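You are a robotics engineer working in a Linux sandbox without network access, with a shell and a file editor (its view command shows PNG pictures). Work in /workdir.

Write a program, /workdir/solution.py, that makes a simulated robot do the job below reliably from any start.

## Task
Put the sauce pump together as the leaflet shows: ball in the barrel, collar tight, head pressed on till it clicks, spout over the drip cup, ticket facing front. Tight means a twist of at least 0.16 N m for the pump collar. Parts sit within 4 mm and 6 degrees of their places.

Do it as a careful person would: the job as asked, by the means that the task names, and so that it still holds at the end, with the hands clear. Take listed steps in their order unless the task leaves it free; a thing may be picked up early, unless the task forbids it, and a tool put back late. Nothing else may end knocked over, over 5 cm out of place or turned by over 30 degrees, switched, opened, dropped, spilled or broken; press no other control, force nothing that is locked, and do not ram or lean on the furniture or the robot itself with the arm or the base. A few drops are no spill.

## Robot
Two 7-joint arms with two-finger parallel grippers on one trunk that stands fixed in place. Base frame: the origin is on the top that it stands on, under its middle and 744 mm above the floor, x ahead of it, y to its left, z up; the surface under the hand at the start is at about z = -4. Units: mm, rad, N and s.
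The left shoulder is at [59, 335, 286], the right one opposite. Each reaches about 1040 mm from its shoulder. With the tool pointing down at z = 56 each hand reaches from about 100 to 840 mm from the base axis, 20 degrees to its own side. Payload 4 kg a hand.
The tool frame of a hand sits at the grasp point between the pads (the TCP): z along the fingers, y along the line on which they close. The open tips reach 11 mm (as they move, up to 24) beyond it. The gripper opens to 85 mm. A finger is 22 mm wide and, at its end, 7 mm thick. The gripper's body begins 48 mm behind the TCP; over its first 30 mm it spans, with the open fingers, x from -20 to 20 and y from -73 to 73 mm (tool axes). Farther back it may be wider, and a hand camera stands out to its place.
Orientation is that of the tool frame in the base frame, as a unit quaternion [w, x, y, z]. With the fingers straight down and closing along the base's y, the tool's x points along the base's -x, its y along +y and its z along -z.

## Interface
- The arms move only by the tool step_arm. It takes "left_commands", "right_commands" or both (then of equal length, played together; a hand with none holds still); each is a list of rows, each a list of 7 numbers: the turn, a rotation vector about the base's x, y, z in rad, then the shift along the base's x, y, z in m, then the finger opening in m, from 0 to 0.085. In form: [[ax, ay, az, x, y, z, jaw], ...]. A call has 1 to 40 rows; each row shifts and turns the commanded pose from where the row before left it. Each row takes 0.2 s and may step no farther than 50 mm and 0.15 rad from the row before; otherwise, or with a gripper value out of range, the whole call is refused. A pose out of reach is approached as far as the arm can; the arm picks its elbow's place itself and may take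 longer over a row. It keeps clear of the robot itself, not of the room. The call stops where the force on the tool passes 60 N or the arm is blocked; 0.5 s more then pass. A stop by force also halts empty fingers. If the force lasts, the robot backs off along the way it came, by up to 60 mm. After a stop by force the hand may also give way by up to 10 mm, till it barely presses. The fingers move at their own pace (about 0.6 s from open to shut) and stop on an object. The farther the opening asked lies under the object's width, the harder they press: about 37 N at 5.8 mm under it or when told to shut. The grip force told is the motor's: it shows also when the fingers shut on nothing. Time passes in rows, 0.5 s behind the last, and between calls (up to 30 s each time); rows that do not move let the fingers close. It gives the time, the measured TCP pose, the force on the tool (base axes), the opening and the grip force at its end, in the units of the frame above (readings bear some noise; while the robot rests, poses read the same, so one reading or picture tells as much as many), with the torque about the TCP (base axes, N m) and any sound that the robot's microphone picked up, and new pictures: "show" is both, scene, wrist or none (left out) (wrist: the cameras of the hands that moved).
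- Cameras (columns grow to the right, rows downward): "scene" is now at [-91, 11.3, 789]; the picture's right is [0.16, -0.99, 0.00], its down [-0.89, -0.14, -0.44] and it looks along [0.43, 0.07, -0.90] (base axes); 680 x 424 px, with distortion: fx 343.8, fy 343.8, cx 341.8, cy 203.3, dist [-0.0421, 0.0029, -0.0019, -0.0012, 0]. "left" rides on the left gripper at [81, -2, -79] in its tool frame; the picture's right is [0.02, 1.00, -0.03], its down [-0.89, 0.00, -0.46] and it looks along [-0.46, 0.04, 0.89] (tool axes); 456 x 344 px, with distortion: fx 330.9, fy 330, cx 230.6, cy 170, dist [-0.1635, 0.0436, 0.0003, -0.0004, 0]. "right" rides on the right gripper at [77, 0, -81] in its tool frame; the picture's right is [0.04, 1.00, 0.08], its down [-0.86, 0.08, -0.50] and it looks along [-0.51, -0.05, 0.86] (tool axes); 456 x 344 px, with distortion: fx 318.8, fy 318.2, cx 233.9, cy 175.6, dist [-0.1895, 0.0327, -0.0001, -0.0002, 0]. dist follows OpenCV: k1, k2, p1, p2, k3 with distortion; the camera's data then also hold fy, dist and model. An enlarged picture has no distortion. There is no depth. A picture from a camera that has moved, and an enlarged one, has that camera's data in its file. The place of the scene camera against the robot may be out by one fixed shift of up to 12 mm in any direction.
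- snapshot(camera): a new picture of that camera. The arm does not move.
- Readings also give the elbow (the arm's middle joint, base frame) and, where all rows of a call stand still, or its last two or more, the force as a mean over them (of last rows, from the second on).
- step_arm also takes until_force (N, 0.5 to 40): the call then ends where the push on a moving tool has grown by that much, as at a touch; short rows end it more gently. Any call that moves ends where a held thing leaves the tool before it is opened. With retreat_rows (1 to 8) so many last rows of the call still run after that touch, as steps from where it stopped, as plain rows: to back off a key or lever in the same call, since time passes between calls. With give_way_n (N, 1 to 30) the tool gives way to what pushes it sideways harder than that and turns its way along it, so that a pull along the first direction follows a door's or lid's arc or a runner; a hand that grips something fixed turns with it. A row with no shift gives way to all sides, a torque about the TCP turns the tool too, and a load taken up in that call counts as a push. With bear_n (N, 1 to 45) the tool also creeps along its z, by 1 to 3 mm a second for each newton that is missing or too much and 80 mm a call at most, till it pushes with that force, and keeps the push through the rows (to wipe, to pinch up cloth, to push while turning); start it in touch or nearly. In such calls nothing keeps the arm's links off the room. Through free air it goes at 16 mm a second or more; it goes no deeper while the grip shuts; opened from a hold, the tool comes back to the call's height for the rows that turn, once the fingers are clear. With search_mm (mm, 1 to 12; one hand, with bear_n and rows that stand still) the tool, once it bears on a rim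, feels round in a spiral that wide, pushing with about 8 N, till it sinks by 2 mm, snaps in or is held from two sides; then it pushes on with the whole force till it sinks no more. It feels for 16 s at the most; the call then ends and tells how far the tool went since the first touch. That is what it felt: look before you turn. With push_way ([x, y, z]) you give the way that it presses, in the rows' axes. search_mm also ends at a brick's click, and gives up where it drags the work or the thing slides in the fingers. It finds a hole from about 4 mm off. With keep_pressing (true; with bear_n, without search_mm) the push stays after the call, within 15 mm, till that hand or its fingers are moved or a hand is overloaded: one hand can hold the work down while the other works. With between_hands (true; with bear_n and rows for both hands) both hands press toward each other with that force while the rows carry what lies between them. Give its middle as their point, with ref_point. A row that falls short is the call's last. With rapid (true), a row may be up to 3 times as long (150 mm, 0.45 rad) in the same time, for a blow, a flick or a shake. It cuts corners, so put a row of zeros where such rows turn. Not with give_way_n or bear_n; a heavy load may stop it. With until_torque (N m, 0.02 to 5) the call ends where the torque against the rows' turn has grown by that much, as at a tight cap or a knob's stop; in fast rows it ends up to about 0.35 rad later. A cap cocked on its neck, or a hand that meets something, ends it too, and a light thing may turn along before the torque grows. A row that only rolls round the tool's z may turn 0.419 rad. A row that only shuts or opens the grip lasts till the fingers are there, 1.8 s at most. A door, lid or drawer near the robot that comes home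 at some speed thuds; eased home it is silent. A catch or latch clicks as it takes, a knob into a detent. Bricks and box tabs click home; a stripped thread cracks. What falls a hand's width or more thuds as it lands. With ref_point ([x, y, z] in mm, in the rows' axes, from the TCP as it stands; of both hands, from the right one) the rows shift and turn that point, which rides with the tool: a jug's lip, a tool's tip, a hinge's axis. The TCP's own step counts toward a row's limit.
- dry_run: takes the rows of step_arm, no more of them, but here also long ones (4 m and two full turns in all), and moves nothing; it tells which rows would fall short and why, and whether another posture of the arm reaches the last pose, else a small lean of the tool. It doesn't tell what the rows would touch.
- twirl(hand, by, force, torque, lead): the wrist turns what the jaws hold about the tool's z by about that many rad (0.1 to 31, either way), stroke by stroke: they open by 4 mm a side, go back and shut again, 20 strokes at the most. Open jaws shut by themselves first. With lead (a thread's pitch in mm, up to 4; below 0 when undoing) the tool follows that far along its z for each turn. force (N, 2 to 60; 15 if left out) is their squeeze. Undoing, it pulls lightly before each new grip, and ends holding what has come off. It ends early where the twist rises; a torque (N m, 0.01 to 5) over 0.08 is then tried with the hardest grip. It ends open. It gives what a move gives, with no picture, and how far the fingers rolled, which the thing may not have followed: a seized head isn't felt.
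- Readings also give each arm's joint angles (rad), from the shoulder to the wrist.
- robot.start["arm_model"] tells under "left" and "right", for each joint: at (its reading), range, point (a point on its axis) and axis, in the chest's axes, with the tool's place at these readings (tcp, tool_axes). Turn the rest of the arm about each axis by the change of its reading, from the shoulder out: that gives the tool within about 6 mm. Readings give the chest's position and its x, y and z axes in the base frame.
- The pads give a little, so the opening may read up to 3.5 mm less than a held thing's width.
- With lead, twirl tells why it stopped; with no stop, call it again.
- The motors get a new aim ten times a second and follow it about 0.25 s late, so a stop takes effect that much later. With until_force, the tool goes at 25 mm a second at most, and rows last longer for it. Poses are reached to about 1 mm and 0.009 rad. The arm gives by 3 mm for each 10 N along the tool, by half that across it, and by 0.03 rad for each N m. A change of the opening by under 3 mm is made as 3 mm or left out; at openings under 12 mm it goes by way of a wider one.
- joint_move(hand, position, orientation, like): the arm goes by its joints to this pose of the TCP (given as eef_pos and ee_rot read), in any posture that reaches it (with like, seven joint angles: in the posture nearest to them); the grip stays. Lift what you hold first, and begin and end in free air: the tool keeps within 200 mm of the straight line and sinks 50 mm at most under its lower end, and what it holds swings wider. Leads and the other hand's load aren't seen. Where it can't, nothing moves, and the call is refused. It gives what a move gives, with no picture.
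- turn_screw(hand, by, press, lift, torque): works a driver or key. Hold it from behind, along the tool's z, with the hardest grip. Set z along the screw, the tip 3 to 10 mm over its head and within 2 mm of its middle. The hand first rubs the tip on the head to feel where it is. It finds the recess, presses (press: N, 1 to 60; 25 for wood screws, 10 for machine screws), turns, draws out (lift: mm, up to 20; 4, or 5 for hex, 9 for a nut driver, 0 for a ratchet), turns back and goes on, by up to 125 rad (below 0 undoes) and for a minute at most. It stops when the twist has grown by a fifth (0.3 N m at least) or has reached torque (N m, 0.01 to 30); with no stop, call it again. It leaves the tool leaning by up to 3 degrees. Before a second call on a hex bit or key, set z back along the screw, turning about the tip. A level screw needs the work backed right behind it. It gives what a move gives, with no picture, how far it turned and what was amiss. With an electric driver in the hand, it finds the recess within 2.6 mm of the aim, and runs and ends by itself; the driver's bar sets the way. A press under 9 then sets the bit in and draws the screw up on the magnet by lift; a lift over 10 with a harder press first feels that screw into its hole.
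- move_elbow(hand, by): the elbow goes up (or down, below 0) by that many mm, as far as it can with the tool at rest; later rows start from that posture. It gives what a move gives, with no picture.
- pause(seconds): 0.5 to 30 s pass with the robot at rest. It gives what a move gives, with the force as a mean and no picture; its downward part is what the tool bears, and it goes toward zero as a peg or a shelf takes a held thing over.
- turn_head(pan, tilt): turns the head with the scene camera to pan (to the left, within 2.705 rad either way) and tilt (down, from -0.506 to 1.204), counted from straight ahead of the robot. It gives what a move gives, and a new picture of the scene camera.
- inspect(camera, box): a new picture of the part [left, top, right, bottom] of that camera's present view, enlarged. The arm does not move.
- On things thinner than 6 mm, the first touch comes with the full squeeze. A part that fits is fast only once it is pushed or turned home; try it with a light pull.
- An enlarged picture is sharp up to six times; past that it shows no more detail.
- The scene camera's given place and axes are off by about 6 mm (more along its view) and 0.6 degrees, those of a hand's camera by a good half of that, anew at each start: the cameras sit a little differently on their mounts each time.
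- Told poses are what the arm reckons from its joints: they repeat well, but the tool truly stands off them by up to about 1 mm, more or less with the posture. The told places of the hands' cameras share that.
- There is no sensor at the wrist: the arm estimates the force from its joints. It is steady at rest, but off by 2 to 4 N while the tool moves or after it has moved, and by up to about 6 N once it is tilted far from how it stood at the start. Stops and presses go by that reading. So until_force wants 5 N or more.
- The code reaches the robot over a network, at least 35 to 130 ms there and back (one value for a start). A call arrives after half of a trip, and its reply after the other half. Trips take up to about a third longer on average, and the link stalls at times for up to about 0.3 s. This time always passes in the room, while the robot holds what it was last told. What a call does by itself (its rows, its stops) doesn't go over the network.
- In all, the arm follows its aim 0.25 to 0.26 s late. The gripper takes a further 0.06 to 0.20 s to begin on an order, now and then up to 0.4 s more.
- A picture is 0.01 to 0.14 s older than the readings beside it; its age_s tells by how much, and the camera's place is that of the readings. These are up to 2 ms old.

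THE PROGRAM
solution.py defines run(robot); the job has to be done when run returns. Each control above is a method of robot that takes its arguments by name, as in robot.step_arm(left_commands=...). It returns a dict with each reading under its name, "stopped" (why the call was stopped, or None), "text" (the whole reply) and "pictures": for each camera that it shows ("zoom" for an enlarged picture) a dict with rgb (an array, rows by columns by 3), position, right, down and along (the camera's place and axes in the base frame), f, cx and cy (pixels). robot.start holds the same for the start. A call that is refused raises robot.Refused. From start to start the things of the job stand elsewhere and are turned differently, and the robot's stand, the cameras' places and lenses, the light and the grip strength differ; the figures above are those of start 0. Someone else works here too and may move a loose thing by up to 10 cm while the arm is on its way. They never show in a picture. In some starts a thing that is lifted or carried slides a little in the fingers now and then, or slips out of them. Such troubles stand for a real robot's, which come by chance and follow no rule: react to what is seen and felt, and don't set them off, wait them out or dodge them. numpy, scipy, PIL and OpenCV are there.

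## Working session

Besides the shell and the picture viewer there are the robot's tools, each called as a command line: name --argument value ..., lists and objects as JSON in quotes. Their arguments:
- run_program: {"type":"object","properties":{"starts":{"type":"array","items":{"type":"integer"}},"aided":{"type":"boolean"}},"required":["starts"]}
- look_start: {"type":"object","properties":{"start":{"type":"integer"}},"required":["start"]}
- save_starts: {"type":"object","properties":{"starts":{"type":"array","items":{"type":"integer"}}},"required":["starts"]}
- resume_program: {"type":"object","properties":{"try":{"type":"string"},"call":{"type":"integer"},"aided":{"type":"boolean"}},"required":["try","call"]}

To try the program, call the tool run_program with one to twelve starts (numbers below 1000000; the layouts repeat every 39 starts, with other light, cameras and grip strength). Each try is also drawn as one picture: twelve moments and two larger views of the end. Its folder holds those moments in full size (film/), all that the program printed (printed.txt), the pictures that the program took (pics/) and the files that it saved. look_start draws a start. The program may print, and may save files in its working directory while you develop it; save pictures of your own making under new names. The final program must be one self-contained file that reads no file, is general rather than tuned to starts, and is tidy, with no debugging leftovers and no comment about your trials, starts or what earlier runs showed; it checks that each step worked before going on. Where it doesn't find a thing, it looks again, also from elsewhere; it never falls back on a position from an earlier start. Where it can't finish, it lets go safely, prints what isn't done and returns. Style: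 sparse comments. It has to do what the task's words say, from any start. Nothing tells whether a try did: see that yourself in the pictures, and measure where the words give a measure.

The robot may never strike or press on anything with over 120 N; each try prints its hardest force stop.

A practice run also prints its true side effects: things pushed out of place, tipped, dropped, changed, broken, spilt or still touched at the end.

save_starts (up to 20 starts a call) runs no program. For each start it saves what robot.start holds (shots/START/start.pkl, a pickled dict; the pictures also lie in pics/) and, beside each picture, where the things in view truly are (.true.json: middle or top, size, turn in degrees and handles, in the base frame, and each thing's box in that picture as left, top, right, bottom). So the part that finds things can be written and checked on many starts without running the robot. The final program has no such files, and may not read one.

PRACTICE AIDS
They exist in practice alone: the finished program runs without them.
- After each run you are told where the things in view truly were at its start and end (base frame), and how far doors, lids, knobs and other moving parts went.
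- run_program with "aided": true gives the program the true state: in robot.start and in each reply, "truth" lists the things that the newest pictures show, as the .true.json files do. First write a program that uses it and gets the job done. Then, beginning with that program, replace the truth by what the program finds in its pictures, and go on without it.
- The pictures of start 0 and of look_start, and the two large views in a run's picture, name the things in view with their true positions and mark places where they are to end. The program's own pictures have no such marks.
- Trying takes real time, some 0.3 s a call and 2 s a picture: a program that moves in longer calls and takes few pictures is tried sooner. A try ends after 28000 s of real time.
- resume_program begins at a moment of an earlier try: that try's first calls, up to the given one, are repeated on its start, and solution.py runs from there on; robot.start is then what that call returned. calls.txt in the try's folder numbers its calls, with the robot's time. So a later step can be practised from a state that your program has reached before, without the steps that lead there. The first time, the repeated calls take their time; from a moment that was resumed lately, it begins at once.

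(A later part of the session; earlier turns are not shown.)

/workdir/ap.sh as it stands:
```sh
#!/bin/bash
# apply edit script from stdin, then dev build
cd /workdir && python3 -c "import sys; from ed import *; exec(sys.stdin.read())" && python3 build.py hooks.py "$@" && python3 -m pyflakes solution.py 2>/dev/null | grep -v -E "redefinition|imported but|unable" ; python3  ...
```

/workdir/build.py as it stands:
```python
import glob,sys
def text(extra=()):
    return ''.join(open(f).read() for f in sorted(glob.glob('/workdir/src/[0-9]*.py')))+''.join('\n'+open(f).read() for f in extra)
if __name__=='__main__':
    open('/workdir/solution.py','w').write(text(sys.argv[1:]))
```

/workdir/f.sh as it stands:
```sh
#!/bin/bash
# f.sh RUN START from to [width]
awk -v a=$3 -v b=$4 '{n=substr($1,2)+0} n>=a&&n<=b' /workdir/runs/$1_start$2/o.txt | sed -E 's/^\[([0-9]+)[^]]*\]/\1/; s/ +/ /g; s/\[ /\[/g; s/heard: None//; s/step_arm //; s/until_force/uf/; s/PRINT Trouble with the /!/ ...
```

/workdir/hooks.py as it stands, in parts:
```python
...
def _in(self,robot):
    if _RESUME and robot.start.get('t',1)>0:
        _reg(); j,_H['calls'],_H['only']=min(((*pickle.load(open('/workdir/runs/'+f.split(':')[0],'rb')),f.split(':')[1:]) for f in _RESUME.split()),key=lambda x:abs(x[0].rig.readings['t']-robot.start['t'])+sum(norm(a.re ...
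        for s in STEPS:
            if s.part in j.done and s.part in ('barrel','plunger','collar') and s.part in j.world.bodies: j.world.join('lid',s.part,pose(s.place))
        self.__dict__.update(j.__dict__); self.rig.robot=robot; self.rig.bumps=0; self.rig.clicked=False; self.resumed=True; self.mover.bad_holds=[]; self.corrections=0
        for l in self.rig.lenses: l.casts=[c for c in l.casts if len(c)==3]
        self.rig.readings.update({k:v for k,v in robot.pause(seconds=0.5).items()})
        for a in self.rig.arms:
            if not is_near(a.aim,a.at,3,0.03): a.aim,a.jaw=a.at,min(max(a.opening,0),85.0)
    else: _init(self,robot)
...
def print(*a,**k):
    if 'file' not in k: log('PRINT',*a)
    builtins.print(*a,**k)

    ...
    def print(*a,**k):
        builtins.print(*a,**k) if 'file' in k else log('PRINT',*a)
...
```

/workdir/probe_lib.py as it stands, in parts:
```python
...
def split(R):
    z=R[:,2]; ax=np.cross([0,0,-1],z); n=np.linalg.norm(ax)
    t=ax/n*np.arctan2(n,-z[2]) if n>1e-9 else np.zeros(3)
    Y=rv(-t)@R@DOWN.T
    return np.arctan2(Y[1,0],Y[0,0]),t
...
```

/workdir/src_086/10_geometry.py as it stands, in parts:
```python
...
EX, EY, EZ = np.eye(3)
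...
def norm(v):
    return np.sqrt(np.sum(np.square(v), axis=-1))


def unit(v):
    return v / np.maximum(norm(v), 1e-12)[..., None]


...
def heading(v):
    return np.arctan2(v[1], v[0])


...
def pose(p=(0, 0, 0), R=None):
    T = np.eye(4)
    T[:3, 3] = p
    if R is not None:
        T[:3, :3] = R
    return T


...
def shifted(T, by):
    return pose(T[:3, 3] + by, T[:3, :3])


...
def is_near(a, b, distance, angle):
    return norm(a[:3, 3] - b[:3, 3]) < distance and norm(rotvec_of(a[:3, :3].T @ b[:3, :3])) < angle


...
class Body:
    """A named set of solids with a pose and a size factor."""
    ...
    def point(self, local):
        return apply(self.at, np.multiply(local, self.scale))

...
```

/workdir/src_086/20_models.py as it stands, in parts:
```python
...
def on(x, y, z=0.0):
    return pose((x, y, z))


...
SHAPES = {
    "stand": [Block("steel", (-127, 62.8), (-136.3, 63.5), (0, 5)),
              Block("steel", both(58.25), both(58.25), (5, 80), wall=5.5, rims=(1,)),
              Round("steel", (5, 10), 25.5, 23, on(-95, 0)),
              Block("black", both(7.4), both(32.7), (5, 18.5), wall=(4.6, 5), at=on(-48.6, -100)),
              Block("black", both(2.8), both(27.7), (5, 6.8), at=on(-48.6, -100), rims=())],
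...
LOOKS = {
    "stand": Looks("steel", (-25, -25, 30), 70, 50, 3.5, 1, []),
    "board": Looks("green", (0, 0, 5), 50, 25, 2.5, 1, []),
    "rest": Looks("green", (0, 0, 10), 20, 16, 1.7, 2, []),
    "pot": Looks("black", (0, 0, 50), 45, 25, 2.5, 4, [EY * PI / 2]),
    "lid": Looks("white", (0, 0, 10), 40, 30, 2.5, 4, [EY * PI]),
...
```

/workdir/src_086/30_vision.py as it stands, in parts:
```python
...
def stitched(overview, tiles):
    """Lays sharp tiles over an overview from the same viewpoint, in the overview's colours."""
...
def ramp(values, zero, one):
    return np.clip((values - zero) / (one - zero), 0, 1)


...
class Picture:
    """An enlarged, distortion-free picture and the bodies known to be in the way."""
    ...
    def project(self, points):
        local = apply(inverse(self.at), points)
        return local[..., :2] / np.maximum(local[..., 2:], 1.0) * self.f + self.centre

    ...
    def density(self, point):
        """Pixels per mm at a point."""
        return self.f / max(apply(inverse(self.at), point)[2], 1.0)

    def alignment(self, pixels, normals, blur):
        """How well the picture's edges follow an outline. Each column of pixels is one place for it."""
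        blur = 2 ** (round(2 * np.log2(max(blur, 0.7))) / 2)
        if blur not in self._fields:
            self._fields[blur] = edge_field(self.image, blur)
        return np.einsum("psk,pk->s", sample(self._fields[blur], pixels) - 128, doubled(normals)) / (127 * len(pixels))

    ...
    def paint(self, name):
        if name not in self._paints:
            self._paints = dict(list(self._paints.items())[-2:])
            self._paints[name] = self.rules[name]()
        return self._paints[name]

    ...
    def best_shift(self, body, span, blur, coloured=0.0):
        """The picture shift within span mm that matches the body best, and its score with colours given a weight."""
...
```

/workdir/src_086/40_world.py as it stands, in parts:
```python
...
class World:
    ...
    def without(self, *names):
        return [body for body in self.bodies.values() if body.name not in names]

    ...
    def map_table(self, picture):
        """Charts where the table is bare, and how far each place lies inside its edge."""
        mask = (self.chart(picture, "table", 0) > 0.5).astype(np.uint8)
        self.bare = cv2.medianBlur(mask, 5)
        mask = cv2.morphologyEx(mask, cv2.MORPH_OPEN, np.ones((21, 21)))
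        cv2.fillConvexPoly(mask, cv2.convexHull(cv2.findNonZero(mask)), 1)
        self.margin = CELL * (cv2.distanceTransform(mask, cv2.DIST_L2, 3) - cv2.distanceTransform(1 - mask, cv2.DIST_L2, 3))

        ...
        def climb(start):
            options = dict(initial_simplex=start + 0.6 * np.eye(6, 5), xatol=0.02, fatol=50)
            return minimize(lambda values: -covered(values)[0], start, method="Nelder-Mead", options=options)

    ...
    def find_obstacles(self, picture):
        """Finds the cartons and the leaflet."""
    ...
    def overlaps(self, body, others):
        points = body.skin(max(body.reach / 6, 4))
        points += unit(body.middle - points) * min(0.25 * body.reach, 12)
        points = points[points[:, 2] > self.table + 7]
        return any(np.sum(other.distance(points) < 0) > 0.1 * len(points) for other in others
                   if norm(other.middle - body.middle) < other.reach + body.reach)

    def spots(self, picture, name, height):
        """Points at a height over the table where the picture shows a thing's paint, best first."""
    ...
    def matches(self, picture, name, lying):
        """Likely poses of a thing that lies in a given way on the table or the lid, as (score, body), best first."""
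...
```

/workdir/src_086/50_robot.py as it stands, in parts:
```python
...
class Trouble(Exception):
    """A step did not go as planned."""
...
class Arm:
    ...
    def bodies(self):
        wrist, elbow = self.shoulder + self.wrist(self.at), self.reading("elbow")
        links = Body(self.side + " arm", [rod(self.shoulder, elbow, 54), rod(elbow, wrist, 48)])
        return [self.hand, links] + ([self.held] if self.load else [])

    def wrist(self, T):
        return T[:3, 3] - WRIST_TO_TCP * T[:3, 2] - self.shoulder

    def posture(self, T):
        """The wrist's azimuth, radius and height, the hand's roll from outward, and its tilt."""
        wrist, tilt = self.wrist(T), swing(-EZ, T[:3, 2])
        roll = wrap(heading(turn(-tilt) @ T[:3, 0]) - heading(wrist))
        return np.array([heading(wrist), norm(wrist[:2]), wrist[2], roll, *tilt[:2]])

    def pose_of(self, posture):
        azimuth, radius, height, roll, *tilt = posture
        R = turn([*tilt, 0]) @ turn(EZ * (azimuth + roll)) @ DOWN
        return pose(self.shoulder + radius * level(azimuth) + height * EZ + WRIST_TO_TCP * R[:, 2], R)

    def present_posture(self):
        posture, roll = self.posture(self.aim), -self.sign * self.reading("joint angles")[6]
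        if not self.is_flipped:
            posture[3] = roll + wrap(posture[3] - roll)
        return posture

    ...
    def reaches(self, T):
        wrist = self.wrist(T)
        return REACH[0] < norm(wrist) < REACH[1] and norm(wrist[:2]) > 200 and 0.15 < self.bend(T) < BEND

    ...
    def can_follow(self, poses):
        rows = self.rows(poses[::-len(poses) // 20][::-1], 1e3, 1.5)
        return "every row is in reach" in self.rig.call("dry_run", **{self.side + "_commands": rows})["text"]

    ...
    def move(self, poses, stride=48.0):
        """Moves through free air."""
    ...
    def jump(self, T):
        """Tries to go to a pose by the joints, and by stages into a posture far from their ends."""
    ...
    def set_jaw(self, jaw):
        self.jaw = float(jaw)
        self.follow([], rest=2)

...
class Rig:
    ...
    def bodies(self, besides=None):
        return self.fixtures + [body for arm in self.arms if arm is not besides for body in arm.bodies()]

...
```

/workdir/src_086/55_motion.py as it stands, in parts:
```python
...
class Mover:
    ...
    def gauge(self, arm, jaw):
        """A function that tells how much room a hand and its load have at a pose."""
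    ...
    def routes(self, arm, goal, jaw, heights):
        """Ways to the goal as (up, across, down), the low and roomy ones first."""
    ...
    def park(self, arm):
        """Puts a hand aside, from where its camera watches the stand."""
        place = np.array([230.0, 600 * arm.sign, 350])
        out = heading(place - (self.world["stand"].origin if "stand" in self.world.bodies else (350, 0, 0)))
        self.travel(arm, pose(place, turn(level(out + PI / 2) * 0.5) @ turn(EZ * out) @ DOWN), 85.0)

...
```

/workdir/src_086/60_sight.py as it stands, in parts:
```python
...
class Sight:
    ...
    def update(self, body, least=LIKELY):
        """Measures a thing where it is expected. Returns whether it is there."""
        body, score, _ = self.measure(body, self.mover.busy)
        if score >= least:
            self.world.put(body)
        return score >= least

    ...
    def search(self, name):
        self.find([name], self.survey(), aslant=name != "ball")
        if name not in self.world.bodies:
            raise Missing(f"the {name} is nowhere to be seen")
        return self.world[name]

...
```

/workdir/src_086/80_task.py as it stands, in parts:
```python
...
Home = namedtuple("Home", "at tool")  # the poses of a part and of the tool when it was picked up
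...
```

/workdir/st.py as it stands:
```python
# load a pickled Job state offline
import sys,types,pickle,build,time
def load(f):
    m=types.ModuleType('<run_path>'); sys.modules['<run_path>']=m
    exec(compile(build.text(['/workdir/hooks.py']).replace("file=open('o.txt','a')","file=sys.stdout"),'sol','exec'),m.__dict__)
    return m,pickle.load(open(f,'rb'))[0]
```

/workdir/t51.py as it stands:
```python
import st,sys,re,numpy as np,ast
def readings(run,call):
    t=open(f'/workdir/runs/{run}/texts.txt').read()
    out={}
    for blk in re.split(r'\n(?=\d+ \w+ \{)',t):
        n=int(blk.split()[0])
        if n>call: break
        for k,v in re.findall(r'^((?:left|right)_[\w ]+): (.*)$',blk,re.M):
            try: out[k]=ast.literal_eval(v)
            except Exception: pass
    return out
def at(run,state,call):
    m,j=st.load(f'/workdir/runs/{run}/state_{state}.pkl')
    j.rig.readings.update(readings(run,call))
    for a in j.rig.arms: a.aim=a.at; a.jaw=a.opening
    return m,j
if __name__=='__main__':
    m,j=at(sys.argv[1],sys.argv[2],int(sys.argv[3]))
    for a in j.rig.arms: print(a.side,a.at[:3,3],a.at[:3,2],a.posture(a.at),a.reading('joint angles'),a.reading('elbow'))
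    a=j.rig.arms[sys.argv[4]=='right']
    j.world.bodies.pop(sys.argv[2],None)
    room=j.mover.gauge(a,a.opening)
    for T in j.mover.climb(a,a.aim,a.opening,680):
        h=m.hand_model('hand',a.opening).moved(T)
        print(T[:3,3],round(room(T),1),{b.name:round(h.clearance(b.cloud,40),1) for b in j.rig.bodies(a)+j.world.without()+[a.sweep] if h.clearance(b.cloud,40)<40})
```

```bash
cd /workdir && sed -n '78,86p;131,144p;179,249p' src/30_vision.py; cat > t53.py <<'EOF'
import st,sys,json,cv2,numpy as np
def data(run,n):
    f=f'/workdir/runs/{run}/pics/{n:03d}_zoom.'; d=json.load(open(f+'json')); d['rgb']=cv2.imread(f+'png')[...,::-1].copy()
    return {k:(np.array(v) if isinstance(v,list) else v) for k,v in d.items()}
def mosaic(m,j,run,n,lens):
    return m.Picture(m.stitched(data(run,n),[data(run,k) for k in range(n-4,n)]),j.rig.lenses[lens],j.rig.fixtures)
if __name__=='__main__':
    run=sys.argv[1]; m,j=st.load(f'/workdir/runs/{run}/state_pot.pkl'); name=sys.argv[2]; P=np.array(eval(sys.argv[4]),float)
    p=mosaic(m,j,run,int(sys.argv[3]),1); w=j.world; p.screens=p.robot+w.without(name)
    print('spots',w.spots(p,name,19)[:160].round(0)[:12],len(w.spots(p,name,19)))
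    sp=w.spots(p,name,19); print('rank',np.argmin(m.norm(sp-P)),m.norm(sp-P).min())
    b=m.Body(name,m.SHAPES[name],m.on(P[0],P[1],w.table),w.scale)
    print('overlaps',[o.name for o in w.without(name) if w.overlaps(b,[o])],'leaflet',w['leaflet'].origin,w['leaflet'].yaw,w['leaflet'].scale,'shift',p.best_shift(b,14,1.3,True),p.best_shift(b,14,1.3))
    for s,b in w.matches(p,name,0*m.EZ): print(round(s,2),b.middle)
    u=p.project(P).astype(int); crop=lambda im:cv2.resize(im[u[1]-50:u[1]+50,u[0]-50:u[0]+50],(400,400))
    cv2.imwrite('v/a.png',np.hstack([crop(p.image[...,::-1].astype(np.uint8)),crop(cv2.cvtColor((255*p.paint(m.LOOKS[name].paint)).astype(np.uint8),cv2.COLOR_GRAY2BGR))]))
EOF
python3 t53.py 087_start277 spring 128 490,-194,13
```

```text
def ramp(values, zero, one):
    return np.clip((values - zero) / (one - zero), 0, 1)


def speckle(light, density):
    """How much the brightness changes each mm, in the direction where it changes least."""
    xx, xy, yy = slopes([light], max(0.7 * density - 0.6, 0.1), 1.5 * density)
    return np.sqrt(np.abs((xx + yy) / 2 - np.hypot((xx - yy) / 2, xy))) * float(density)

class Picture:
    """An enlarged, distortion-free picture and the bodies known to be in the way."""

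    def __init__(self, data, lens, robot=(), subjects=None, focus=None):
        self.image = data["rgb"]
        self.size = np.array(self.image.shape[1::-1])
        self.f, self.centre = data["f"], np.array([data["cx"], data["cy"]]) - 0.5
        self.told, self.lens = told_pose(data), lens
        self.offset, self.slack = np.zeros(3), 1.0
        self.robot, self.screens = list(robot), list(robot)
        self.subjects, self._fields, self._paints = subjects, {}, {}
        self.focus = self.on_level(self.size / 2, 0) if focus is None else focus

    @property
    def rules(self):
        return paint_rules(self.image, self.density(self.focus), self.lens.casts)

    def paint(self, name):
        if name not in self._paints:
            self._paints = dict(list(self._paints.items())[-2:])
            self._paints[name] = self.rules[name]()
        return self._paints[name]

    def shows(self, body):
        return self.subjects is None or body.name in self.subjects

    def others(self, body):
        return [b for b in self.screens if b.name != body.name]

    def outline(self, body, berth=0.0):
        """Visible edge points of a body, berth mm clear of what stands before it, with pixels and normals."""
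        points, ways = body.edges(self.eye)
        pixels = self.project(points)
        along = self.project(points + 0.1 * ways) - pixels
        keep = self.inside(pixels) & (norm(along) > 0.02 * self.density(points.mean(0)))
        keep[keep] = in_sight(points[keep], self.eye, [body] + self.others(body))
        aside = berth * unit(np.cross(ways, points - self.eye))
        for beside in (points + aside, points - aside) if berth else ():
            keep[keep] = in_sight(beside[keep], self.eye, self.others(body), 8)
        return points[keep], pixels[keep], unit(along[keep])[:, ::-1] * (1, -1)

    def patches(self, body):
        """Pixels at which a body should show, and its paints there."""
        corners = self.project(body.corners)
        low, high = np.maximum(corners.min(0), 0), np.minimum(corners.max(0), self.size - 1)
        pixels = low + np.stack(np.meshgrid(*[np.linspace(0.02, 0.98, 22)] * 2), -1).reshape(-1, 2) * (high - low)
        ways = self.rays(pixels)
        hits = body.hits(self.eye, ways)
        keep = self.inside(pixels, 0) & (hits.min(0) < ray_lengths(self.others(body), self.eye, ways))
        return pixels[keep], np.array([s.paint for s in body.solids])[hits.argmin(0)[keep]]

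    def best_shift(self, body, span, blur, coloured=0.0):
        """The picture shift within span mm that matches the body best, and its score with colours given a weight."""
        points, pixels, normals = self.outline(body)
        if len(points) < 12:
            return np.zeros(2), 0.0
        density, skip = self.density(points.mean(0)), len(points) // 150 + 1
        step = max(blur * density, 1.0)
        run = steps(span * density, step)
        shifts = np.stack(np.meshgrid(run, run), -1).reshape(-1, 2)
        scores = self.alignment(pixels[::skip, None] + shifts, normals[::skip], 0.7 * step)
        if coloured:
            pixels, paints = self.patches(body)
            matches = [sample(self.paint(paint), pixels[paints == paint][::2, None] + shifts)
                       for paint in self.rules if paint in paints]
            scores *= 1 + coloured * (np.vstack(matches).mean(0) - 1) if matches else 0
        return shifts[scores.argmax()], scores.max()

    def blank(self, image, body, grow=0):
        """Zeroes the pixels of an image that a body covers."""
        for solid in body.solids:
            points = body.point(apply(solid.at, solid.skin(40)))
            points = points[apply(inverse(self.at), points)[:, 2] > 40]
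            if len(points):
                hull = cv2.convexHull(self.project(points).astype(np.int32))
                cv2.fillConvexPoly(image, hull, 0)
                cv2.polylines(image, [hull], True, 0, 1 + 2 * grow)

    def share_seen(self, body):
        points = body.edges(self.eye)[0]
        return len(self.outline(body)[0]) / max(in_sight(points, self.eye, [body]).sum(), 1)

    def score(self, body, blur=0.6, coloured=0.0):
        return self.best_shift(body, 0, blur, coloured)[1]

spots [[ 350. -364.   16.]
 [ 270. -106.   16.]
 [ 282. -272.   16.]
 [ 348. -342.   16.]
 [ 352. -410.   16.]
 [ 364. -348.   16.]
 [ 360. -100.   16.]
 [ 436. -414.   16.]
 [ 350. -274.   16.]
 [ 326. -102.   16.]
 [ 416. -404.   16.]
 [ 440. -262.   16.]] 42
rank 23 7.950753792153381
overlaps ['leaflet foot'] leaflet [ 529.  -142.5   -2.7] 0.45964136818965695 1.0949554416545733 shift (array([0., 0.]), np.float64(0.8229751440892918)) (array([ 1.8, -1.8]), np.float64(0.8946720905693615))
0.32 [ 355.  -344.2   16.3]
0.19 [ 425.1 -408.6   15.5]
```

View /workdir/v/a.png

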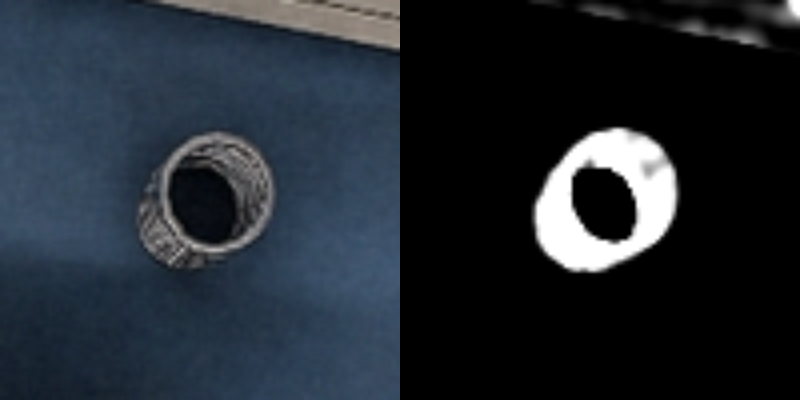

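```bash
cd /workdir && cat > t54.py <<'EOF'
import st,sys,json,cv2,glob,numpy as np
from t53 import data
def overview(m,j,run):
    ns=[int(f[-13:-10]) for f in sorted(glob.glob(f'/workdir/runs/{run}/pics/0[012]*_zoom.json'))][:13]
    import t51
    t=open(f'/workdir/runs/{run}/texts.txt').read(); import re
    c=int(re.search(r'^(\d+) inspect',t,re.M).group(1)); j.rig.readings.update(t51.readings(run,c))
    return m.Picture(m.stitched(data(run,ns[-1]),[data(run,k) for k in ns[:-1]]),j.rig.scene,j.rig.bodies())
def draw(im,p,b,col):
    cv2.polylines(im,[cv2.convexHull(p.project(b.corners).astype(np.int32))],True,col,4)
if __name__=='__main__':
    run=sys.argv[1]; m,j=st.load(f'/workdir/runs/{run}/state_pot.pkl'); p=overview(m,j,run); w=j.world
    sil=m.World.silhouette; V=[]
    def s2(self,picture,votes,*a): V.append(votes.copy()); return sil(self,picture,votes,*a)
    m.World.silhouette=s2; old=w['leaflet']; w.find_obstacles(p)
    im=p.image[...,::-1].astype(np.uint8).copy(); vo=cv2.cvtColor(np.clip(128+127*V[0],0,255).astype(np.uint8),cv2.COLOR_GRAY2BGR)
    for x in im,vo: draw(x,p,old,(0,0,255)); draw(x,p,w['leaflet'],(0,255,0))
    print(old.origin,old.yaw,w['leaflet'].origin,w['leaflet'].yaw,w['leaflet'].scale,im.shape)
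    cv2.imwrite('v/a.png',cv2.resize(np.hstack([im,vo]),None,fx=700/im.shape[1],fy=700/im.shape[1],interpolation=cv2.INTER_AREA))
EOF
python3 t54.py 087_start277
```

```text
[ 529.  -142.5   -2.7] 0.45964136818965695 [ 529.  -142.5   -2.7] 0.45964136818965695 1.0949554416545733 (1239, 1992, 3)
```

View /workdir/v/a.png

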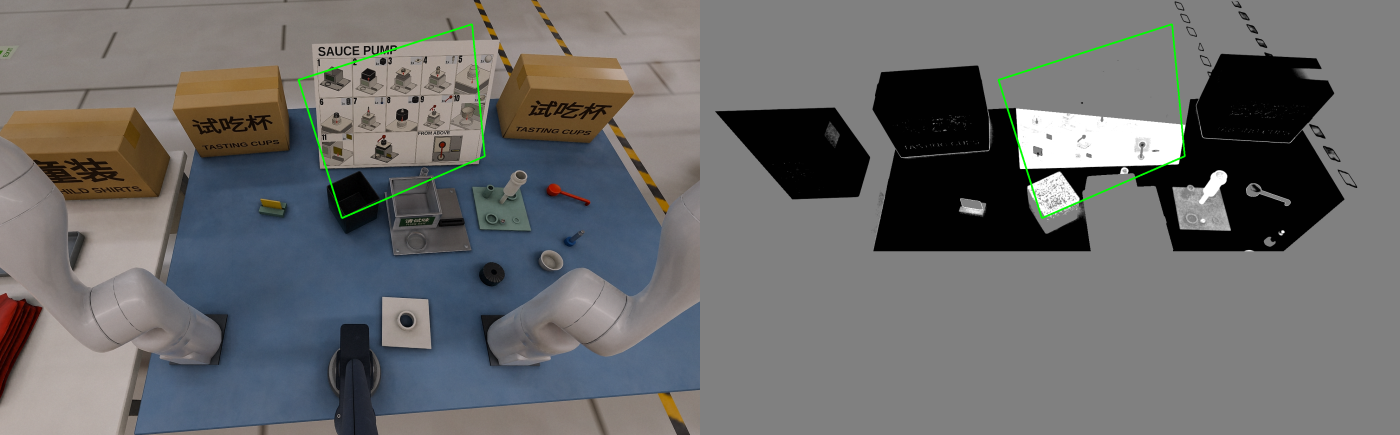

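```bash
cd /workdir && grep -n '"paper"' src/*.py | cut -c1-140; ./ap.sh <<'EOF'
sub('30','''"paper": lambda: ramp(np.abs(cool), 0.4, 0.2),''','''"paper": lambda: ramp(np.abs(cool), 0.4, 0.2) * ramp(light, -0.7, -0.25),''')
EOF
cat > t55.py <<'EOF'
import st,sys,glob,cv2,os,numpy as np,pickle
from t54 import overview,draw
from multiprocessing import Pool
def one(run):
    try:
        m,j=st.load(f'/workdir/runs/{run}/state_pot.pkl'); w=j.world
        for l in j.rig.lenses: l.casts=[c for c in l.casts if len(c)==3]
        p=overview(m,j,run); old=w['leaflet']; w.map_table(p); w.find_obstacles(p); new=w['leaflet']
    except Exception as e: return None
    im=p.image[...,::-1].astype(np.uint8).copy(); draw(im,p,old,(0,0,255))
    for b in w.without():
        if b.name=='leaflet' or 'carton' in b.name: draw(im,p,b,(0,255,0))
    pts=np.vstack([new.point([(-70,y,2) for y in np.linspace(-205,205,80)])]); px=p.project(pts); n=m.unit(px[-1]-px[0])[::-1]*(1,-1); d=p.density(pts[40])
    offs=np.arange(-30,31,1.0); s=p.alignment(px[:,None]+offs[None,:,None]*n*d,np.tile(n,(80,1)),1.5*d)
    im=cv2.resize(im,(320,200),interpolation=cv2.INTER_AREA)[:120]; cv2.putText(im,run[9:],(2,12),0,0.45,(0,0,0),1)
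    return run,m.norm(old.origin-new.origin),np.degrees(new.yaw-w['stand'].yaw),offs[s.argmax()],s.max(),new.scale,im
if __name__=='__main__':
    runs={}
    for f in sorted(glob.glob('/workdir/runs/*/state_pot.pkl')): r=f.split('/')[-2]; runs[r[4:]]=r
    R=[r for r in Pool(3).map(one,[r for r in runs.values() if r[:3]>='039']) if r]; pickle.dump(R,open('leaf.pkl','wb'))
    print(len(R)); A=np.array([r[1:6] for r in R]); print(np.percentile(A,[0,5,50,95,100],axis=0).round(2).tolist())
    R.sort(key=lambda r:r[4]-abs(r[3])/30)
    for r in R[:12]: print(r[0],np.round(r[1:6],2).tolist())
    ims=[r[6] for r in R[:16]]; cv2.imwrite('v/a.png',np.vstack([np.hstack(ims[i:i+4]) for i in range(0,16,4)]))
EOF
nproc; time python3 t55.py
```

```text
src/10_geometry.py:340:        return self.skin(16 if self.solids[0].paint in ("robot", "brown", "paper") else 5)
src/20_models.py:86:LEAFLET_FOOT = [Block("paper", (-52, 100), both(205), (0, 25))]
src/20_models.py:92:    return [Block("paper", (0, 2), both(210), (0, 323 * stretch), at=pose((-70, 0, 2), turn(EY * 0.61)))]
src/30_vision.py:117:        "paper": lambda: ramp(np.abs(cool), 0.4, 0.2),
src/40_world.py:95:        paper, brown, table = (picture.paint(paint) for paint in ("paper", "brown", "table"))
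2
53
[[0.02, -8.28, -5.0, 0.45, 0.94], [0.06, -5.85, -3.0, 0.63, 0.95], [0.25, -1.36, -1.0, 0.94, 1.01], [6.27, 5.97, 1.0, 0.99, 1.08], [73.48, 7.12, 1.0, 0.99, 1.09]]
086_start235 [9.41, -0.9, -5.0, 0.51, 1.01]
087_start274 [4.19, -0.98, -1.0, 0.45, 1.0]
082_start256 [0.43, 4.82, -2.0, 0.63, 0.96]
067_start139 [1.84, 5.52, 1.0, 0.64, 0.97]
081_start246 [0.19, 1.95, -3.0, 0.85, 0.99]
074_start206 [0.61, -1.69, -2.0, 0.82, 0.96]
071_start168 [0.57, 1.75, -3.0, 0.87, 0.99]
081_start245 [2.69, -1.94, -1.0, 0.81, 0.96]
082_start254 [0.15, -0.74, -4.0, 0.93, 0.97]
087_start273 [0.05, -4.04, -2.0, 0.87, 1.04]
086_start234 [0.5, -4.37, -2.0, 0.87, 1.04]
074_start197 [0.12, -4.62, -2.0, 0.87, 1.01]
real	0m32.672s
user	1m0.363s
sys	0m2.613s
```

View /workdir/v/a.png

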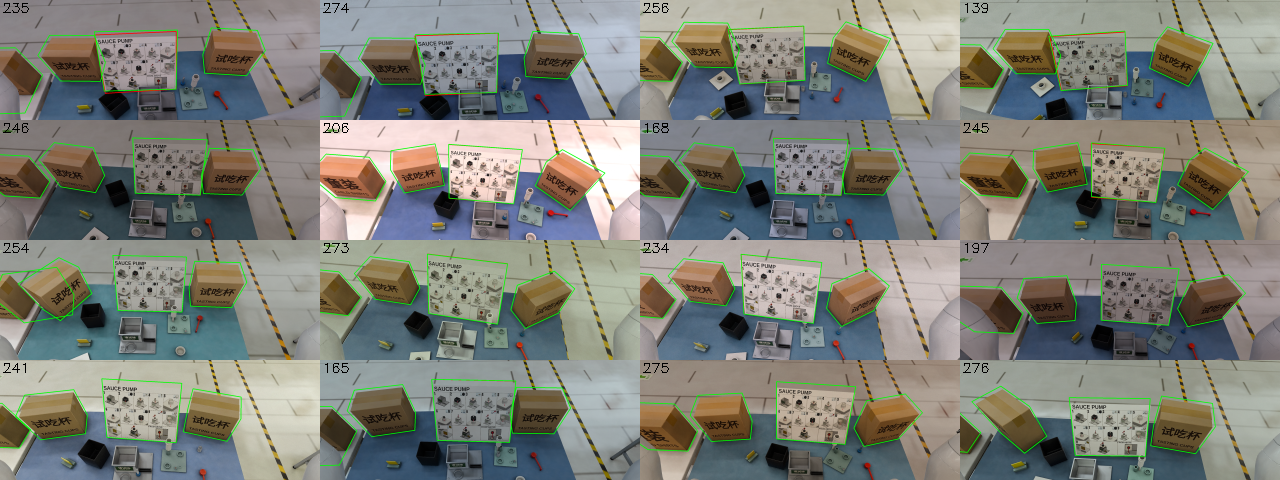

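```bash
cd /workdir && head -22 src/10_geometry.py && ./ap.sh <<'EOF'
sub('55','len(path) < 50','len(path) < 100')
cut('55','    def travel(self','    def park(self','''    def go(self, arm, goal, jaw):
        """Takes the first route that the arm can follow, if there is one. A new opening is set where there is room for it."""
        heights = max(arm.aim[2, 3], goal[2, 3]) + np.array([0, 15, 40, 70, 110, 150, 200, 260, 330])
        for up, across, down in itertools.islice(self.routes(arm, goal, jaw, heights), 4):
            route = up + across + down
            if arm.can_follow(route):
                if jaw != arm.jaw:
                    arm.move(up)
                    arm.set_jaw(jaw)
                    route = across + down
                arm.move(route)
                return True
        return False

    def vault(self, arm, goal, jaw):
        """Tries to reach a pose with a change of the arm's posture high over the table."""
        for up, across, down in self.routes(arm, goal, jaw, [self.ALOFT]):
            arm.move(up)
            arm.set_jaw(jaw)
            for k in 0, len(across) // 3, 2 * len(across) // 3, len(across) - 1:
                if arm.jump(across[k]) and arm.can_follow(across[k:] + down):
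                    arm.move(across[k:] + down)
                    return True
        return False

    def back_out(self, arm):
        """Takes a hand that cannot rise back through the places that it came from. Returns whether it moved."""
        moved = False
        while arm.stations:
            up, station = self.climb(arm, arm.aim, arm.opening, self.ALOFT), arm.stations.pop()
            if up[-1][2, 3] >= self.ALOFT and arm.can_follow(up):
                break
            moved |= self.gauge(arm, arm.opening)(station) > 5 and self.go(arm, station, arm.jaw)
        return moved

    def travel(self, arm, goal, jaw=None):
        start, jaw = arm.aim, arm.jaw if jaw is None or arm.load else jaw
        if is_near(start, goal, 3, 0.03) and jaw == arm.jaw:
            return
        if not (self.go(arm, goal, jaw) or self.back_out(arm) and self.go(arm, goal, jaw) or self.vault(arm, goal, jaw)):
            raise Trouble(f"there is no clear way for the {arm.side} hand")
        arm.stations = arm.stations[-2:] + [start]

''')
sub('55','''        roll, stretch = abs(arm.posture(T)[3]), norm(arm.wrist(T))
        if roll > 2.7 or T[2, 2] > -0.5 or not (arm.reaches(T) and arm.reaches(shifted(T, 50 * EZ))):
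            return np.inf
''','''        roll, stretch, across = abs(arm.posture(T)[3]), norm(arm.wrist(T)), -arm.sign * heading(arm.wrist(T))
        if roll > 2.7 or across > 1.7 or T[2, 2] > -0.5 or not (arm.reaches(T) and arm.reaches(shifted(T, 50 * EZ))):
            return np.inf
''')
sub('55','cost += 6 * ramp(T[2, 2], -0.7, -0.5)\n','cost += 6 * ramp(T[2, 2], -0.7, -0.5) + 8 * ramp(across, 1.55, 1.7)\n')
sub('50','self.aim, self.samples, self.jaw, self.load = self.at, 1, 85.0, None','self.aim, self.samples, self.jaw, self.load, self.stations = self.at, 1, 85.0, None, []')
EOF
sed -i 's/^        for a in self.rig.arms:$/        for a in self.rig.arms:\n            a.__dict__.setdefault("stations",[])/' hooks.py; python3 build.py hooks.py; grep -n -B1 -A2 stations hooks.py
python3 - <<'EOF'
# how far across do the arms go in the runs so far?
import glob,re,numpy as np
from scipy.spatial.transform import Rotation as R
out=[]
for f in sorted(glob.glob('/workdir/runs/0[6-8]*/texts.txt')):
    t=open(f).read(); mx=0
    for s,g in(('left',1),('right',-1)):
        P=[eval(x) for x in re.findall(s+r'_eef_pos: (.*)',t)]; Q=[eval(x) for x in re.findall(s+r'_ee_rot: (.*)',t)]
        if not P or len(P)!=len(Q): continue
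        z=R.from_quat(np.roll(Q,-1,1)).as_matrix()[:,:,2]; w=np.array(P)-309.5*z-(60,330*g,286)
        mx=max(mx,(-g*np.arctan2(w[:,1],w[:,0])).max())
    out.append((round(mx,2),f.split('/')[-2],len(re.findall("robot's body",t))))
print(sorted(out)[::-1][:16])
EOF
```

```text
"""Assembles the sauce pump with two arms.

Parts are found by fitting solid models to enlarged camera pictures, moved along
collision-checked paths, and measured again in the hand and in their seats.
Lengths are in mm, angles in rad, poses are 4 x 4 matrices in the base frame.
"""
import itertools
from collections import namedtuple
from contextlib import suppress
from copy import copy
from functools import cached_property, lru_cache
from operator import itemgetter

import cv2
import numpy as np
from scipy.optimize import minimize
from scipy.spatial.transform import Rotation

PI = np.pi
EX, EY, EZ = np.eye(3)
HERE = np.eye(4)
DOWN = np.diag([1.0, -1.0, -1.0])
82-        for a in self.rig.arms:
83:            a.__dict__.setdefault("stations",[])
84-            if not is_near(a.aim,a.at,3,0.03): a.aim,a.jaw=a.at,min(max(a.opening,0),85.0)
85-    else: _init(self,robot)
[(np.float64(2.01), '086_start258', 0), (np.float64(1.95), '087_start276', 45), (np.float64(1.91), '084_start250', 7), (np.float64(1.78), '082_start250', 0), (np.float64(1.77), '085_start250', 0), (np.float64(1.76), '071_start172', 0), (np.float64(1.75), '067_start136', 0), (np.float64(1.74), '082_start253', 0), (np.float64(1.73), '074_start198', 1), (np.float64(1.72), '062_start120', 0), (np.float64(1.71), '080_start198', 0), (np.float64(1.71), '077_start212', 0), (np.float64(1.71), '075_start198', 0), (np.float64(1.71), '074_start197', 0), (np.float64(1.7), '074_start210', 0), (np.float64(1.7), '063_start130', 0)]
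```

```bash
cd /workdir && ./ap.sh <<'EOF'
sub('55','roll > 2.7 or across > 1.7 or','roll > 2.7 or')
sub('55','8 * ramp(across, 1.55, 1.7)','8 * ramp(across, 1.6, 1.8)')
EOF
python3 lint.py; grep -n "STEP" runs/087_start275/o.txt runs/087_start276/o.txt | cut -c1-80; cat > t56.py <<'EOF'
# make a state for a resume from the middle of a step
import t51,sys,pickle,numpy as np
run,state,call=sys.argv[1],sys.argv[2],int(sys.argv[3])
m,j=t51.at(run,state,call)
for spec in sys.argv[4:]:
    side,c=spec.split(':'); r=t51.readings(run,int(c)); a=j.rig.arms[side=='right']
    a.__dict__.setdefault('stations',[]).append(m.pose(np.array(r[side+'_eef_pos']),m.Rotation.from_quat(np.roll(r[side+'_ee_rot'],-1)).as_matrix()))
b=j.world.bodies.pop(state); j.homes[state]=m.Home(b.at,m.pose(R=m.DOWN))
pickle.dump((j,call),open(f'/workdir/runs/{run}/state_{call}.pkl','wb'))
EOF
python3 t56.py 087_start276 head 434 left:421 left:429; cp drop.off drop.json; echo "087_start276/state_434.pkl:head" > resume.txt; cat drop.off
```

```text
ARITY 2054 set()
ARITY 2498 ', '.join((part for part in PARTS if part not in job.done))
UNDEF top self
unused []
stored only set()
self attrs unknown {'ALOFT', 'WAYS', 'part', 'place', 'SURE', 'CLEAR', 'catch', 'parent', 'LIKELY', 'ROOM'}
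lines 2499 longest 127
runs/087_start275/o.txt:28:[163 161s 205r] STEP pot
runs/087_start275/o.txt:38:[194 190s 238r] STEP lid
runs/087_start275/o.txt:48:[229 235s 283r] STEP barrel
runs/087_start276/o.txt:19:[106 74s 138r] STEP pot
runs/087_start276/o.txt:29:[139 130s 173r] STEP lid
runs/087_start276/o.txt:39:[175 172s 213r] STEP barrel
runs/087_start276/o.txt:49:[206 201s 247r] STEP ball
runs/087_start276/o.txt:58:[237 230s 278r] STEP spring
runs/087_start276/o.txt:67:[266 258s 307r] STEP plunger
runs/087_start276/o.txt:80:[320 306s 384r] STEP collar
runs/087_start276/o.txt:103:[368 440s 605r] STEP head
{"none":1}
```

resume_program --try "087_start276" --call 434

```text
start 276: the program ran to its end; ended at 558 s after 57 calls; force stops 0; side effects: none; picture: runs/088_start276/film.png
truly, at the start (base frame, mm): square sauce pot middle [406.0, 344.0, 49.0], turned 117.0 degrees; sauce pot lid middle [218.0, 387.0, 14.0], turned -13.0 degrees; pump barrel middle [325.0, -117.0, 68.0], turned -163.0 degrees; valve ball middle [227.0, -144.0, 14.0], turned -57.0 degrees; pump spring middle [93.0, 121.0, 16.0], turned -62.0 degrees; pump plunger middle [239.0, -13.0, 32.0], turned 165.0 degrees; drip cup middle [145.0, -30.0, 12.0], turned 118.0 degrees; oyster sauce ticket middle [335.0, 524.0, 27.0], turned 113.0 degrees; pump collar middle [92.0, -126.0, 15.0], turned -119.0 degrees; pump head middle [82.0, -233.0, 13.0], turned -77.0 degrees; leaflet middle [502.0, 40.0, 123.0], turned -91.0 degrees; tasting cups carton middle [569.0, 585.0, 107.0], turned -128.0 degrees; tasting cups carton middle [538.0, -338.0, 107.0], turned -102.0 degrees; draining board middle [278.0, -121.0, 21.0], turned -100.0 degrees; ticket rest middle [335.0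, 524.0, 7.0], turned -67.0 degrees
truly, at the end (base frame, mm): square sauce pot middle [291.0, 168.0, 55.0], turned 85.0 degrees; sauce pot lid middle [291.0, 168.0, 112.0], turned -5.0 degrees; pump plunger middle [291.0, 167.0, 156.0], turned 159.0 degrees; drip cup middle [145.0, -30.0, 12.0], turned 118.0 degrees; oyster sauce ticket middle [335.0, 524.0, 27.0], turned 113.0 degrees; pump collar middle [291.0, 168.0, 130.0], turned 46.0 degrees; pump head middle [126.0, -115.0, 10.0], turned 108.0 degrees; draining board middle [278.0, -121.0, 21.0], turned -100.0 degrees
```

```bash
cd /workdir && ./f.sh 088 276 0 999 150 | uniq -f1 | head -40
```

```text
434 STEP head
437 m1 lid 0.63 s0.78/0.82@1.0 l0.26/0.69@0.5 r0.70/0.74@0.8 at [290.3 167.4 102.3] tilt 0.2
440 m2 head 0.01 s0.00/0.10@1.0 l0.03/0.23@0.6 r0.00/0.03@1.0 at [256.8 171.5 196. ] tilt 9.8
443 m3 head 0.00 s0.00/0.02@1.0 l0.03/0.09@0.7 r0.00/0.02@1.0 at [255. 168.5 199.8] tilt 1.8
443 REFUSED dry_run was refused: 0.0851 is not a number from 0 to 0.085
443 !head: dry_run was refused: 0.0851 is not a number from 0 to 0.085.
446 m4 lid 0.63 s0.78/0.82@1.0 l0.26/0.68@0.5 r0.70/0.75@0.8 at [290.4 167.6 102.2] tilt 0.2
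449 m5 head 0.01 s0.00/0.03@1.0 l0.01/0.03@0.7 r0.00/0.08@1.0 at [256.5 169.9 199.6] tilt 1.8
452 m6 head 0.01 s0.00/0.06@1.0 l0.02/0.08@0.7 r0.00/0.06@1.0 at [256.6 169.8 199.7] tilt 1.1
452 REFUSED dry_run was refused: 0.0851 is not a number from 0 to 0.085
452 !head: dry_run was refused: 0.0851 is not a number from 0 to 0.085.
455 m7 lid 0.64 s0.78/0.83@1.0 l0.27/0.68@0.5 r0.70/0.75@0.8 at [290.4 167.6 102.1] tilt 0.2
458 m8 head 0.01 s0.00/0.05@1.0 l0.01/0.03@0.7 r0.00/0.07@1.0 at [256.6 170.2 199.6] tilt 1.8
461 m9 head 0.00 s0.00/0.02@1.0 l0.03/0.09@0.7 r0.00/0.01@1.0 at [255.1 168.5 199.7] tilt 1.3
461 REFUSED dry_run was refused: 0.0851 is not a number from 0 to 0.085
461 !head: dry_run was refused: 0.0851 is not a number from 0 to 0.085.
464 m10 lid 0.64 s0.79/0.83@1.0 l0.26/0.68@0.5 r0.70/0.75@0.8 at [290.5 167.7 102.1] tilt 0.2
467 m11 head 0.01 s0.00/0.03@1.0 l0.01/0.05@0.7 r0.00/0.06@1.0 at [255.7 168.6 199.8] tilt 1.3
470 m12 head 0.01 s0.00/0.07@1.0 l0.02/0.09@0.7 r0.00/0.06@1.0 at [256.9 170. 199.8] tilt 0.4
470 REFUSED dry_run was refused: 0.0851 is not a number from 0 to 0.085
470 !head: dry_run was refused: 0.0851 is not a number from 0 to 0.085.
470 FAIL head the head could not be put in its place
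471 DRY left hand would fall short: row 1 (row 1: the arm would meet the robot's body; short by 4.0 mm and 0.0 rad; another posture of the arm reaches
472 DRY left hand would fall short: row 2 (row 2: the arm would meet the robot's body; short by 7.0 mm and 0.0 rad; another posture of the arm reaches
473 DRY left hand would fall short: row 1 (row 1: the arm would meet the robot's body; short by 4.0 mm and 0.0 rad; another posture of the arm reaches
474 DRY left hand would fall short: row 2, 6 (row 2: the arm would meet the robot's body; short by 7.0 mm and 0.0 rad; another posture of the arm reac
475 DRY left hand would fall short: row 3 (row 3: the arm would meet the robot's body; short by 10.0 mm and 0.0 rad; another posture of the arm reache
476 DRY left hand would fall short: row 1, 2 (row 1: the arm would meet the robot's body; short by 10.0 mm and 0.0 rad; another posture of the arm rea
477 DRY left hand would fall short: row 2 (row 2: the arm would meet the robot's body; short by 5.0 mm and 0.0 rad; another posture of the arm reaches
479 DRY left hand would fall short: row 1, 2 (row 1: the arm would meet the robot's body; short by 10.0 mm and 0.0 rad; another posture of the arm rea
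480 DRY left hand would fall short: row 3 (row 3: the arm would meet the robot's body; short by 10.0 mm and 0.0 rad; another posture of the arm reache
481 DRY left hand would fall short: row 1 (row 1: the arm would meet the robot's body; short by 4.0 mm and 0.0 rad; another posture of the arm reaches
482 DRY left hand would fall short: row 2 (row 2: the arm would meet the robot's body; short by 7.0 mm and 0.0 rad; another posture of the arm reaches
483 DRY left hand would fall short: row 1 (row 1: the arm would meet the robot's body; short by 4.0 mm and 0.0 rad; another posture of the arm reaches
484 DRY left hand would fall short: row 2, 6 (row 2: the arm would meet the robot's body; short by 7.0 mm and 0.0 rad; another posture of the arm reac
485 REFUSED dry_run was refused: 0.0851 is not a number from 0 to 0.085
485 END maxrss 207 cpu 22
```

```bash
cd /workdir && sed -i 's/a.jaw=a.opening/a.jaw=min(a.opening,85.0)/' t51.py; grep -E "^4[78][0-9] |left_eef_pos|left_elbow" runs/088_start276/texts.txt | cut -c1-130 | tail -22; tail -22 runs/088_start276/calls.txt | cut -c1-100
```

```text
470 inspect {'camera': 'right', 'box': [194.20100880208622, 286.66666666666663, 270.2010088020862, 344.0]} 
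471 dry_run {} left hand would fall short: row 1 (row 1: the arm would meet the robot's body; short by 4.0 mm and 0.0 rad; another
472 dry_run {} left hand would fall short: row 2 (row 2: the arm would meet the robot's body; short by 7.0 mm and 0.0 rad; another
473 dry_run {} left hand would fall short: row 1 (row 1: the arm would meet the robot's body; short by 4.0 mm and 0.0 rad; another
474 dry_run {} left hand would fall short: row 2, 6 (row 2: the arm would meet the robot's body; short by 7.0 mm and 0.0 rad; anot
475 dry_run {} left hand would fall short: row 3 (row 3: the arm would meet the robot's body; short by 10.0 mm and 0.0 rad; anothe
476 dry_run {} left hand would fall short: row 1, 2 (row 1: the arm would meet the robot's body; short by 10.0 mm and 0.0 rad; ano
477 dry_run {} left hand would fall short: row 2 (row 2: the arm would meet the robot's body; short by 5.0 mm and 0.0 rad; another
478 dry_run {} left hand would fall short: row 2 (row 2: the arm would meet the robot's body; short by 5.0 mm and 0.0 rad; another
479 dry_run {} left hand would fall short: row 1, 2 (row 1: the arm would meet the robot's body; short by 10.0 mm and 0.0 rad; ano
480 dry_run {} left hand would fall short: row 3 (row 3: the arm would meet the robot's body; short by 10.0 mm and 0.0 rad; anothe
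481 dry_run {} left hand would fall short: row 1 (row 1: the arm would meet the robot's body; short by 4.0 mm and 0.0 rad; another
482 dry_run {} left hand would fall short: row 2 (row 2: the arm would meet the robot's body; short by 7.0 mm and 0.0 rad; another
483 dry_run {} left hand would fall short: row 1 (row 1: the arm would meet the robot's body; short by 4.0 mm and 0.0 rad; another
484 dry_run {} left hand would fall short: row 2, 6 (row 2: the arm would meet the robot's body; short by 7.0 mm and 0.0 rad; anot
485 step_arm {} t: 558.1
left_eef_pos: [-13.8, -173.2, 167.1]
left_elbow: [-17.0, -44.0, 463.0]
465 548.7 s inspect
466 551.8 s inspect
467 551.9 s inspect
468 552.1 s inspect
469 553.2 s inspect
470 553.3 s inspect
471 553.4 s inspect
472 554.9 s dry_run
473 555.0 s dry_run
474 555.2 s dry_run
475 555.3 s dry_run
476 555.5 s dry_run
477 555.8 s dry_run
478 555.9 s dry_run
479 556.1 s dry_run
480 556.2 s dry_run
481 556.3 s dry_run
482 556.6 s dry_run
483 556.8 s dry_run
484 556.9 s dry_run
485 557.0 s dry_run
486 558.1 s step_arm
```

```bash
cd /workdir && ./ap.sh <<'EOF'
cut('55','    def back_out(self','    def park(self','''    def edge_out(self, arm):
        """Works a hand that cannot rise toward the arm's plain posture, by any step that is free. Returns whether it moved."""
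        room, strides = self.gauge(arm, arm.opening), np.array([0.04, 25, 25, 0.2, 0.08, 0.08])
        for count in range(30):
            up, posture = self.climb(arm, arm.aim, arm.opening, self.ALOFT), arm.present_posture()
            if up[-1][2, 3] >= self.ALOFT and arm.can_follow(up):
                break
            changes = np.diag(strides * np.clip(np.trunc(((0, 450, 400, 0, 0, 0) - posture) / strides), -1, 1))
            poses = [arm.pose_of(posture + change) for change in changes if change.any()]
            T = next((T for T in poses if room(T) >= min(room(arm.aim), 12) and arm.can_follow([T])), None)
            if T is None:
                break
            arm.move([T])
        return count > 0

    def travel(self, arm, goal, jaw=None):
        jaw = arm.jaw if jaw is None or arm.load else jaw
        if is_near(arm.aim, goal, 3, 0.03) and jaw == arm.jaw:
            return
        if not (self.go(arm, goal, jaw) or self.edge_out(arm) and self.go(arm, goal, jaw) or self.vault(arm, goal, jaw)):
            raise Trouble(f"there is no clear way for the {arm.side} hand")

''')
sub('50','self.aim, self.samples, self.jaw, self.load, self.stations = self.at, 1, 85.0, None, []','self.aim, self.samples, self.jaw, self.load = self.at, 1, 85.0, None')
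EOF
sed -i '/stations/d' hooks.py; python3 build.py hooks.py; python3 t56.py 087_start276 head 434
```

```text
(no output)
```

resume_program --try "087_start276" --call 434

```text
start 276: the program ran to its end; ended at 978 s after 313 calls; force stops 0; side effects: none; picture: runs/089_start276/film.png
truly, at the start (base frame, mm): square sauce pot middle [406.0, 344.0, 49.0], turned 117.0 degrees; sauce pot lid middle [218.0, 387.0, 14.0], turned -13.0 degrees; pump barrel middle [325.0, -117.0, 68.0], turned -163.0 degrees; valve ball middle [227.0, -144.0, 14.0], turned -57.0 degrees; pump spring middle [93.0, 121.0, 16.0], turned -62.0 degrees; pump plunger middle [239.0, -13.0, 32.0], turned 165.0 degrees; drip cup middle [145.0, -30.0, 12.0], turned 118.0 degrees; oyster sauce ticket middle [335.0, 524.0, 27.0], turned 113.0 degrees; pump collar middle [92.0, -126.0, 15.0], turned -119.0 degrees; pump head middle [82.0, -233.0, 13.0], turned -77.0 degrees; leaflet middle [502.0, 40.0, 123.0], turned -91.0 degrees; tasting cups carton middle [569.0, 585.0, 107.0], turned -128.0 degrees; tasting cups carton middle [538.0, -338.0, 107.0], turned -102.0 degrees; draining board middle [278.0, -121.0, 21.0], turned -100.0 degrees; ticket rest middle [335.0, 524.0, 7.0], turned -67.0 degrees
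truly, at the end (base frame, mm): square sauce pot middle [291.0, 168.0, 55.0], turned 85.0 degrees; sauce pot lid middle [291.0, 167.0, 112.0], turned -5.0 degrees; pump plunger middle [290.0, 167.0, 156.0], turned 159.0 degrees; drip cup middle [145.0, -30.0, 12.0], turned 118.0 degrees; oyster sauce ticket middle [335.0, 524.0, 27.0], turned 113.0 degrees; pump collar middle [291.0, 167.0, 130.0], turned 46.0 degrees; pump head middle [249.0, 169.0, 192.0], turned -93.0 degrees; ticket rest middle [335.0, 524.0, 7.0], turned -67.0 degrees; tasting cups carton middle [569.0, 585.0, 107.0], turned -128.0 degrees
```

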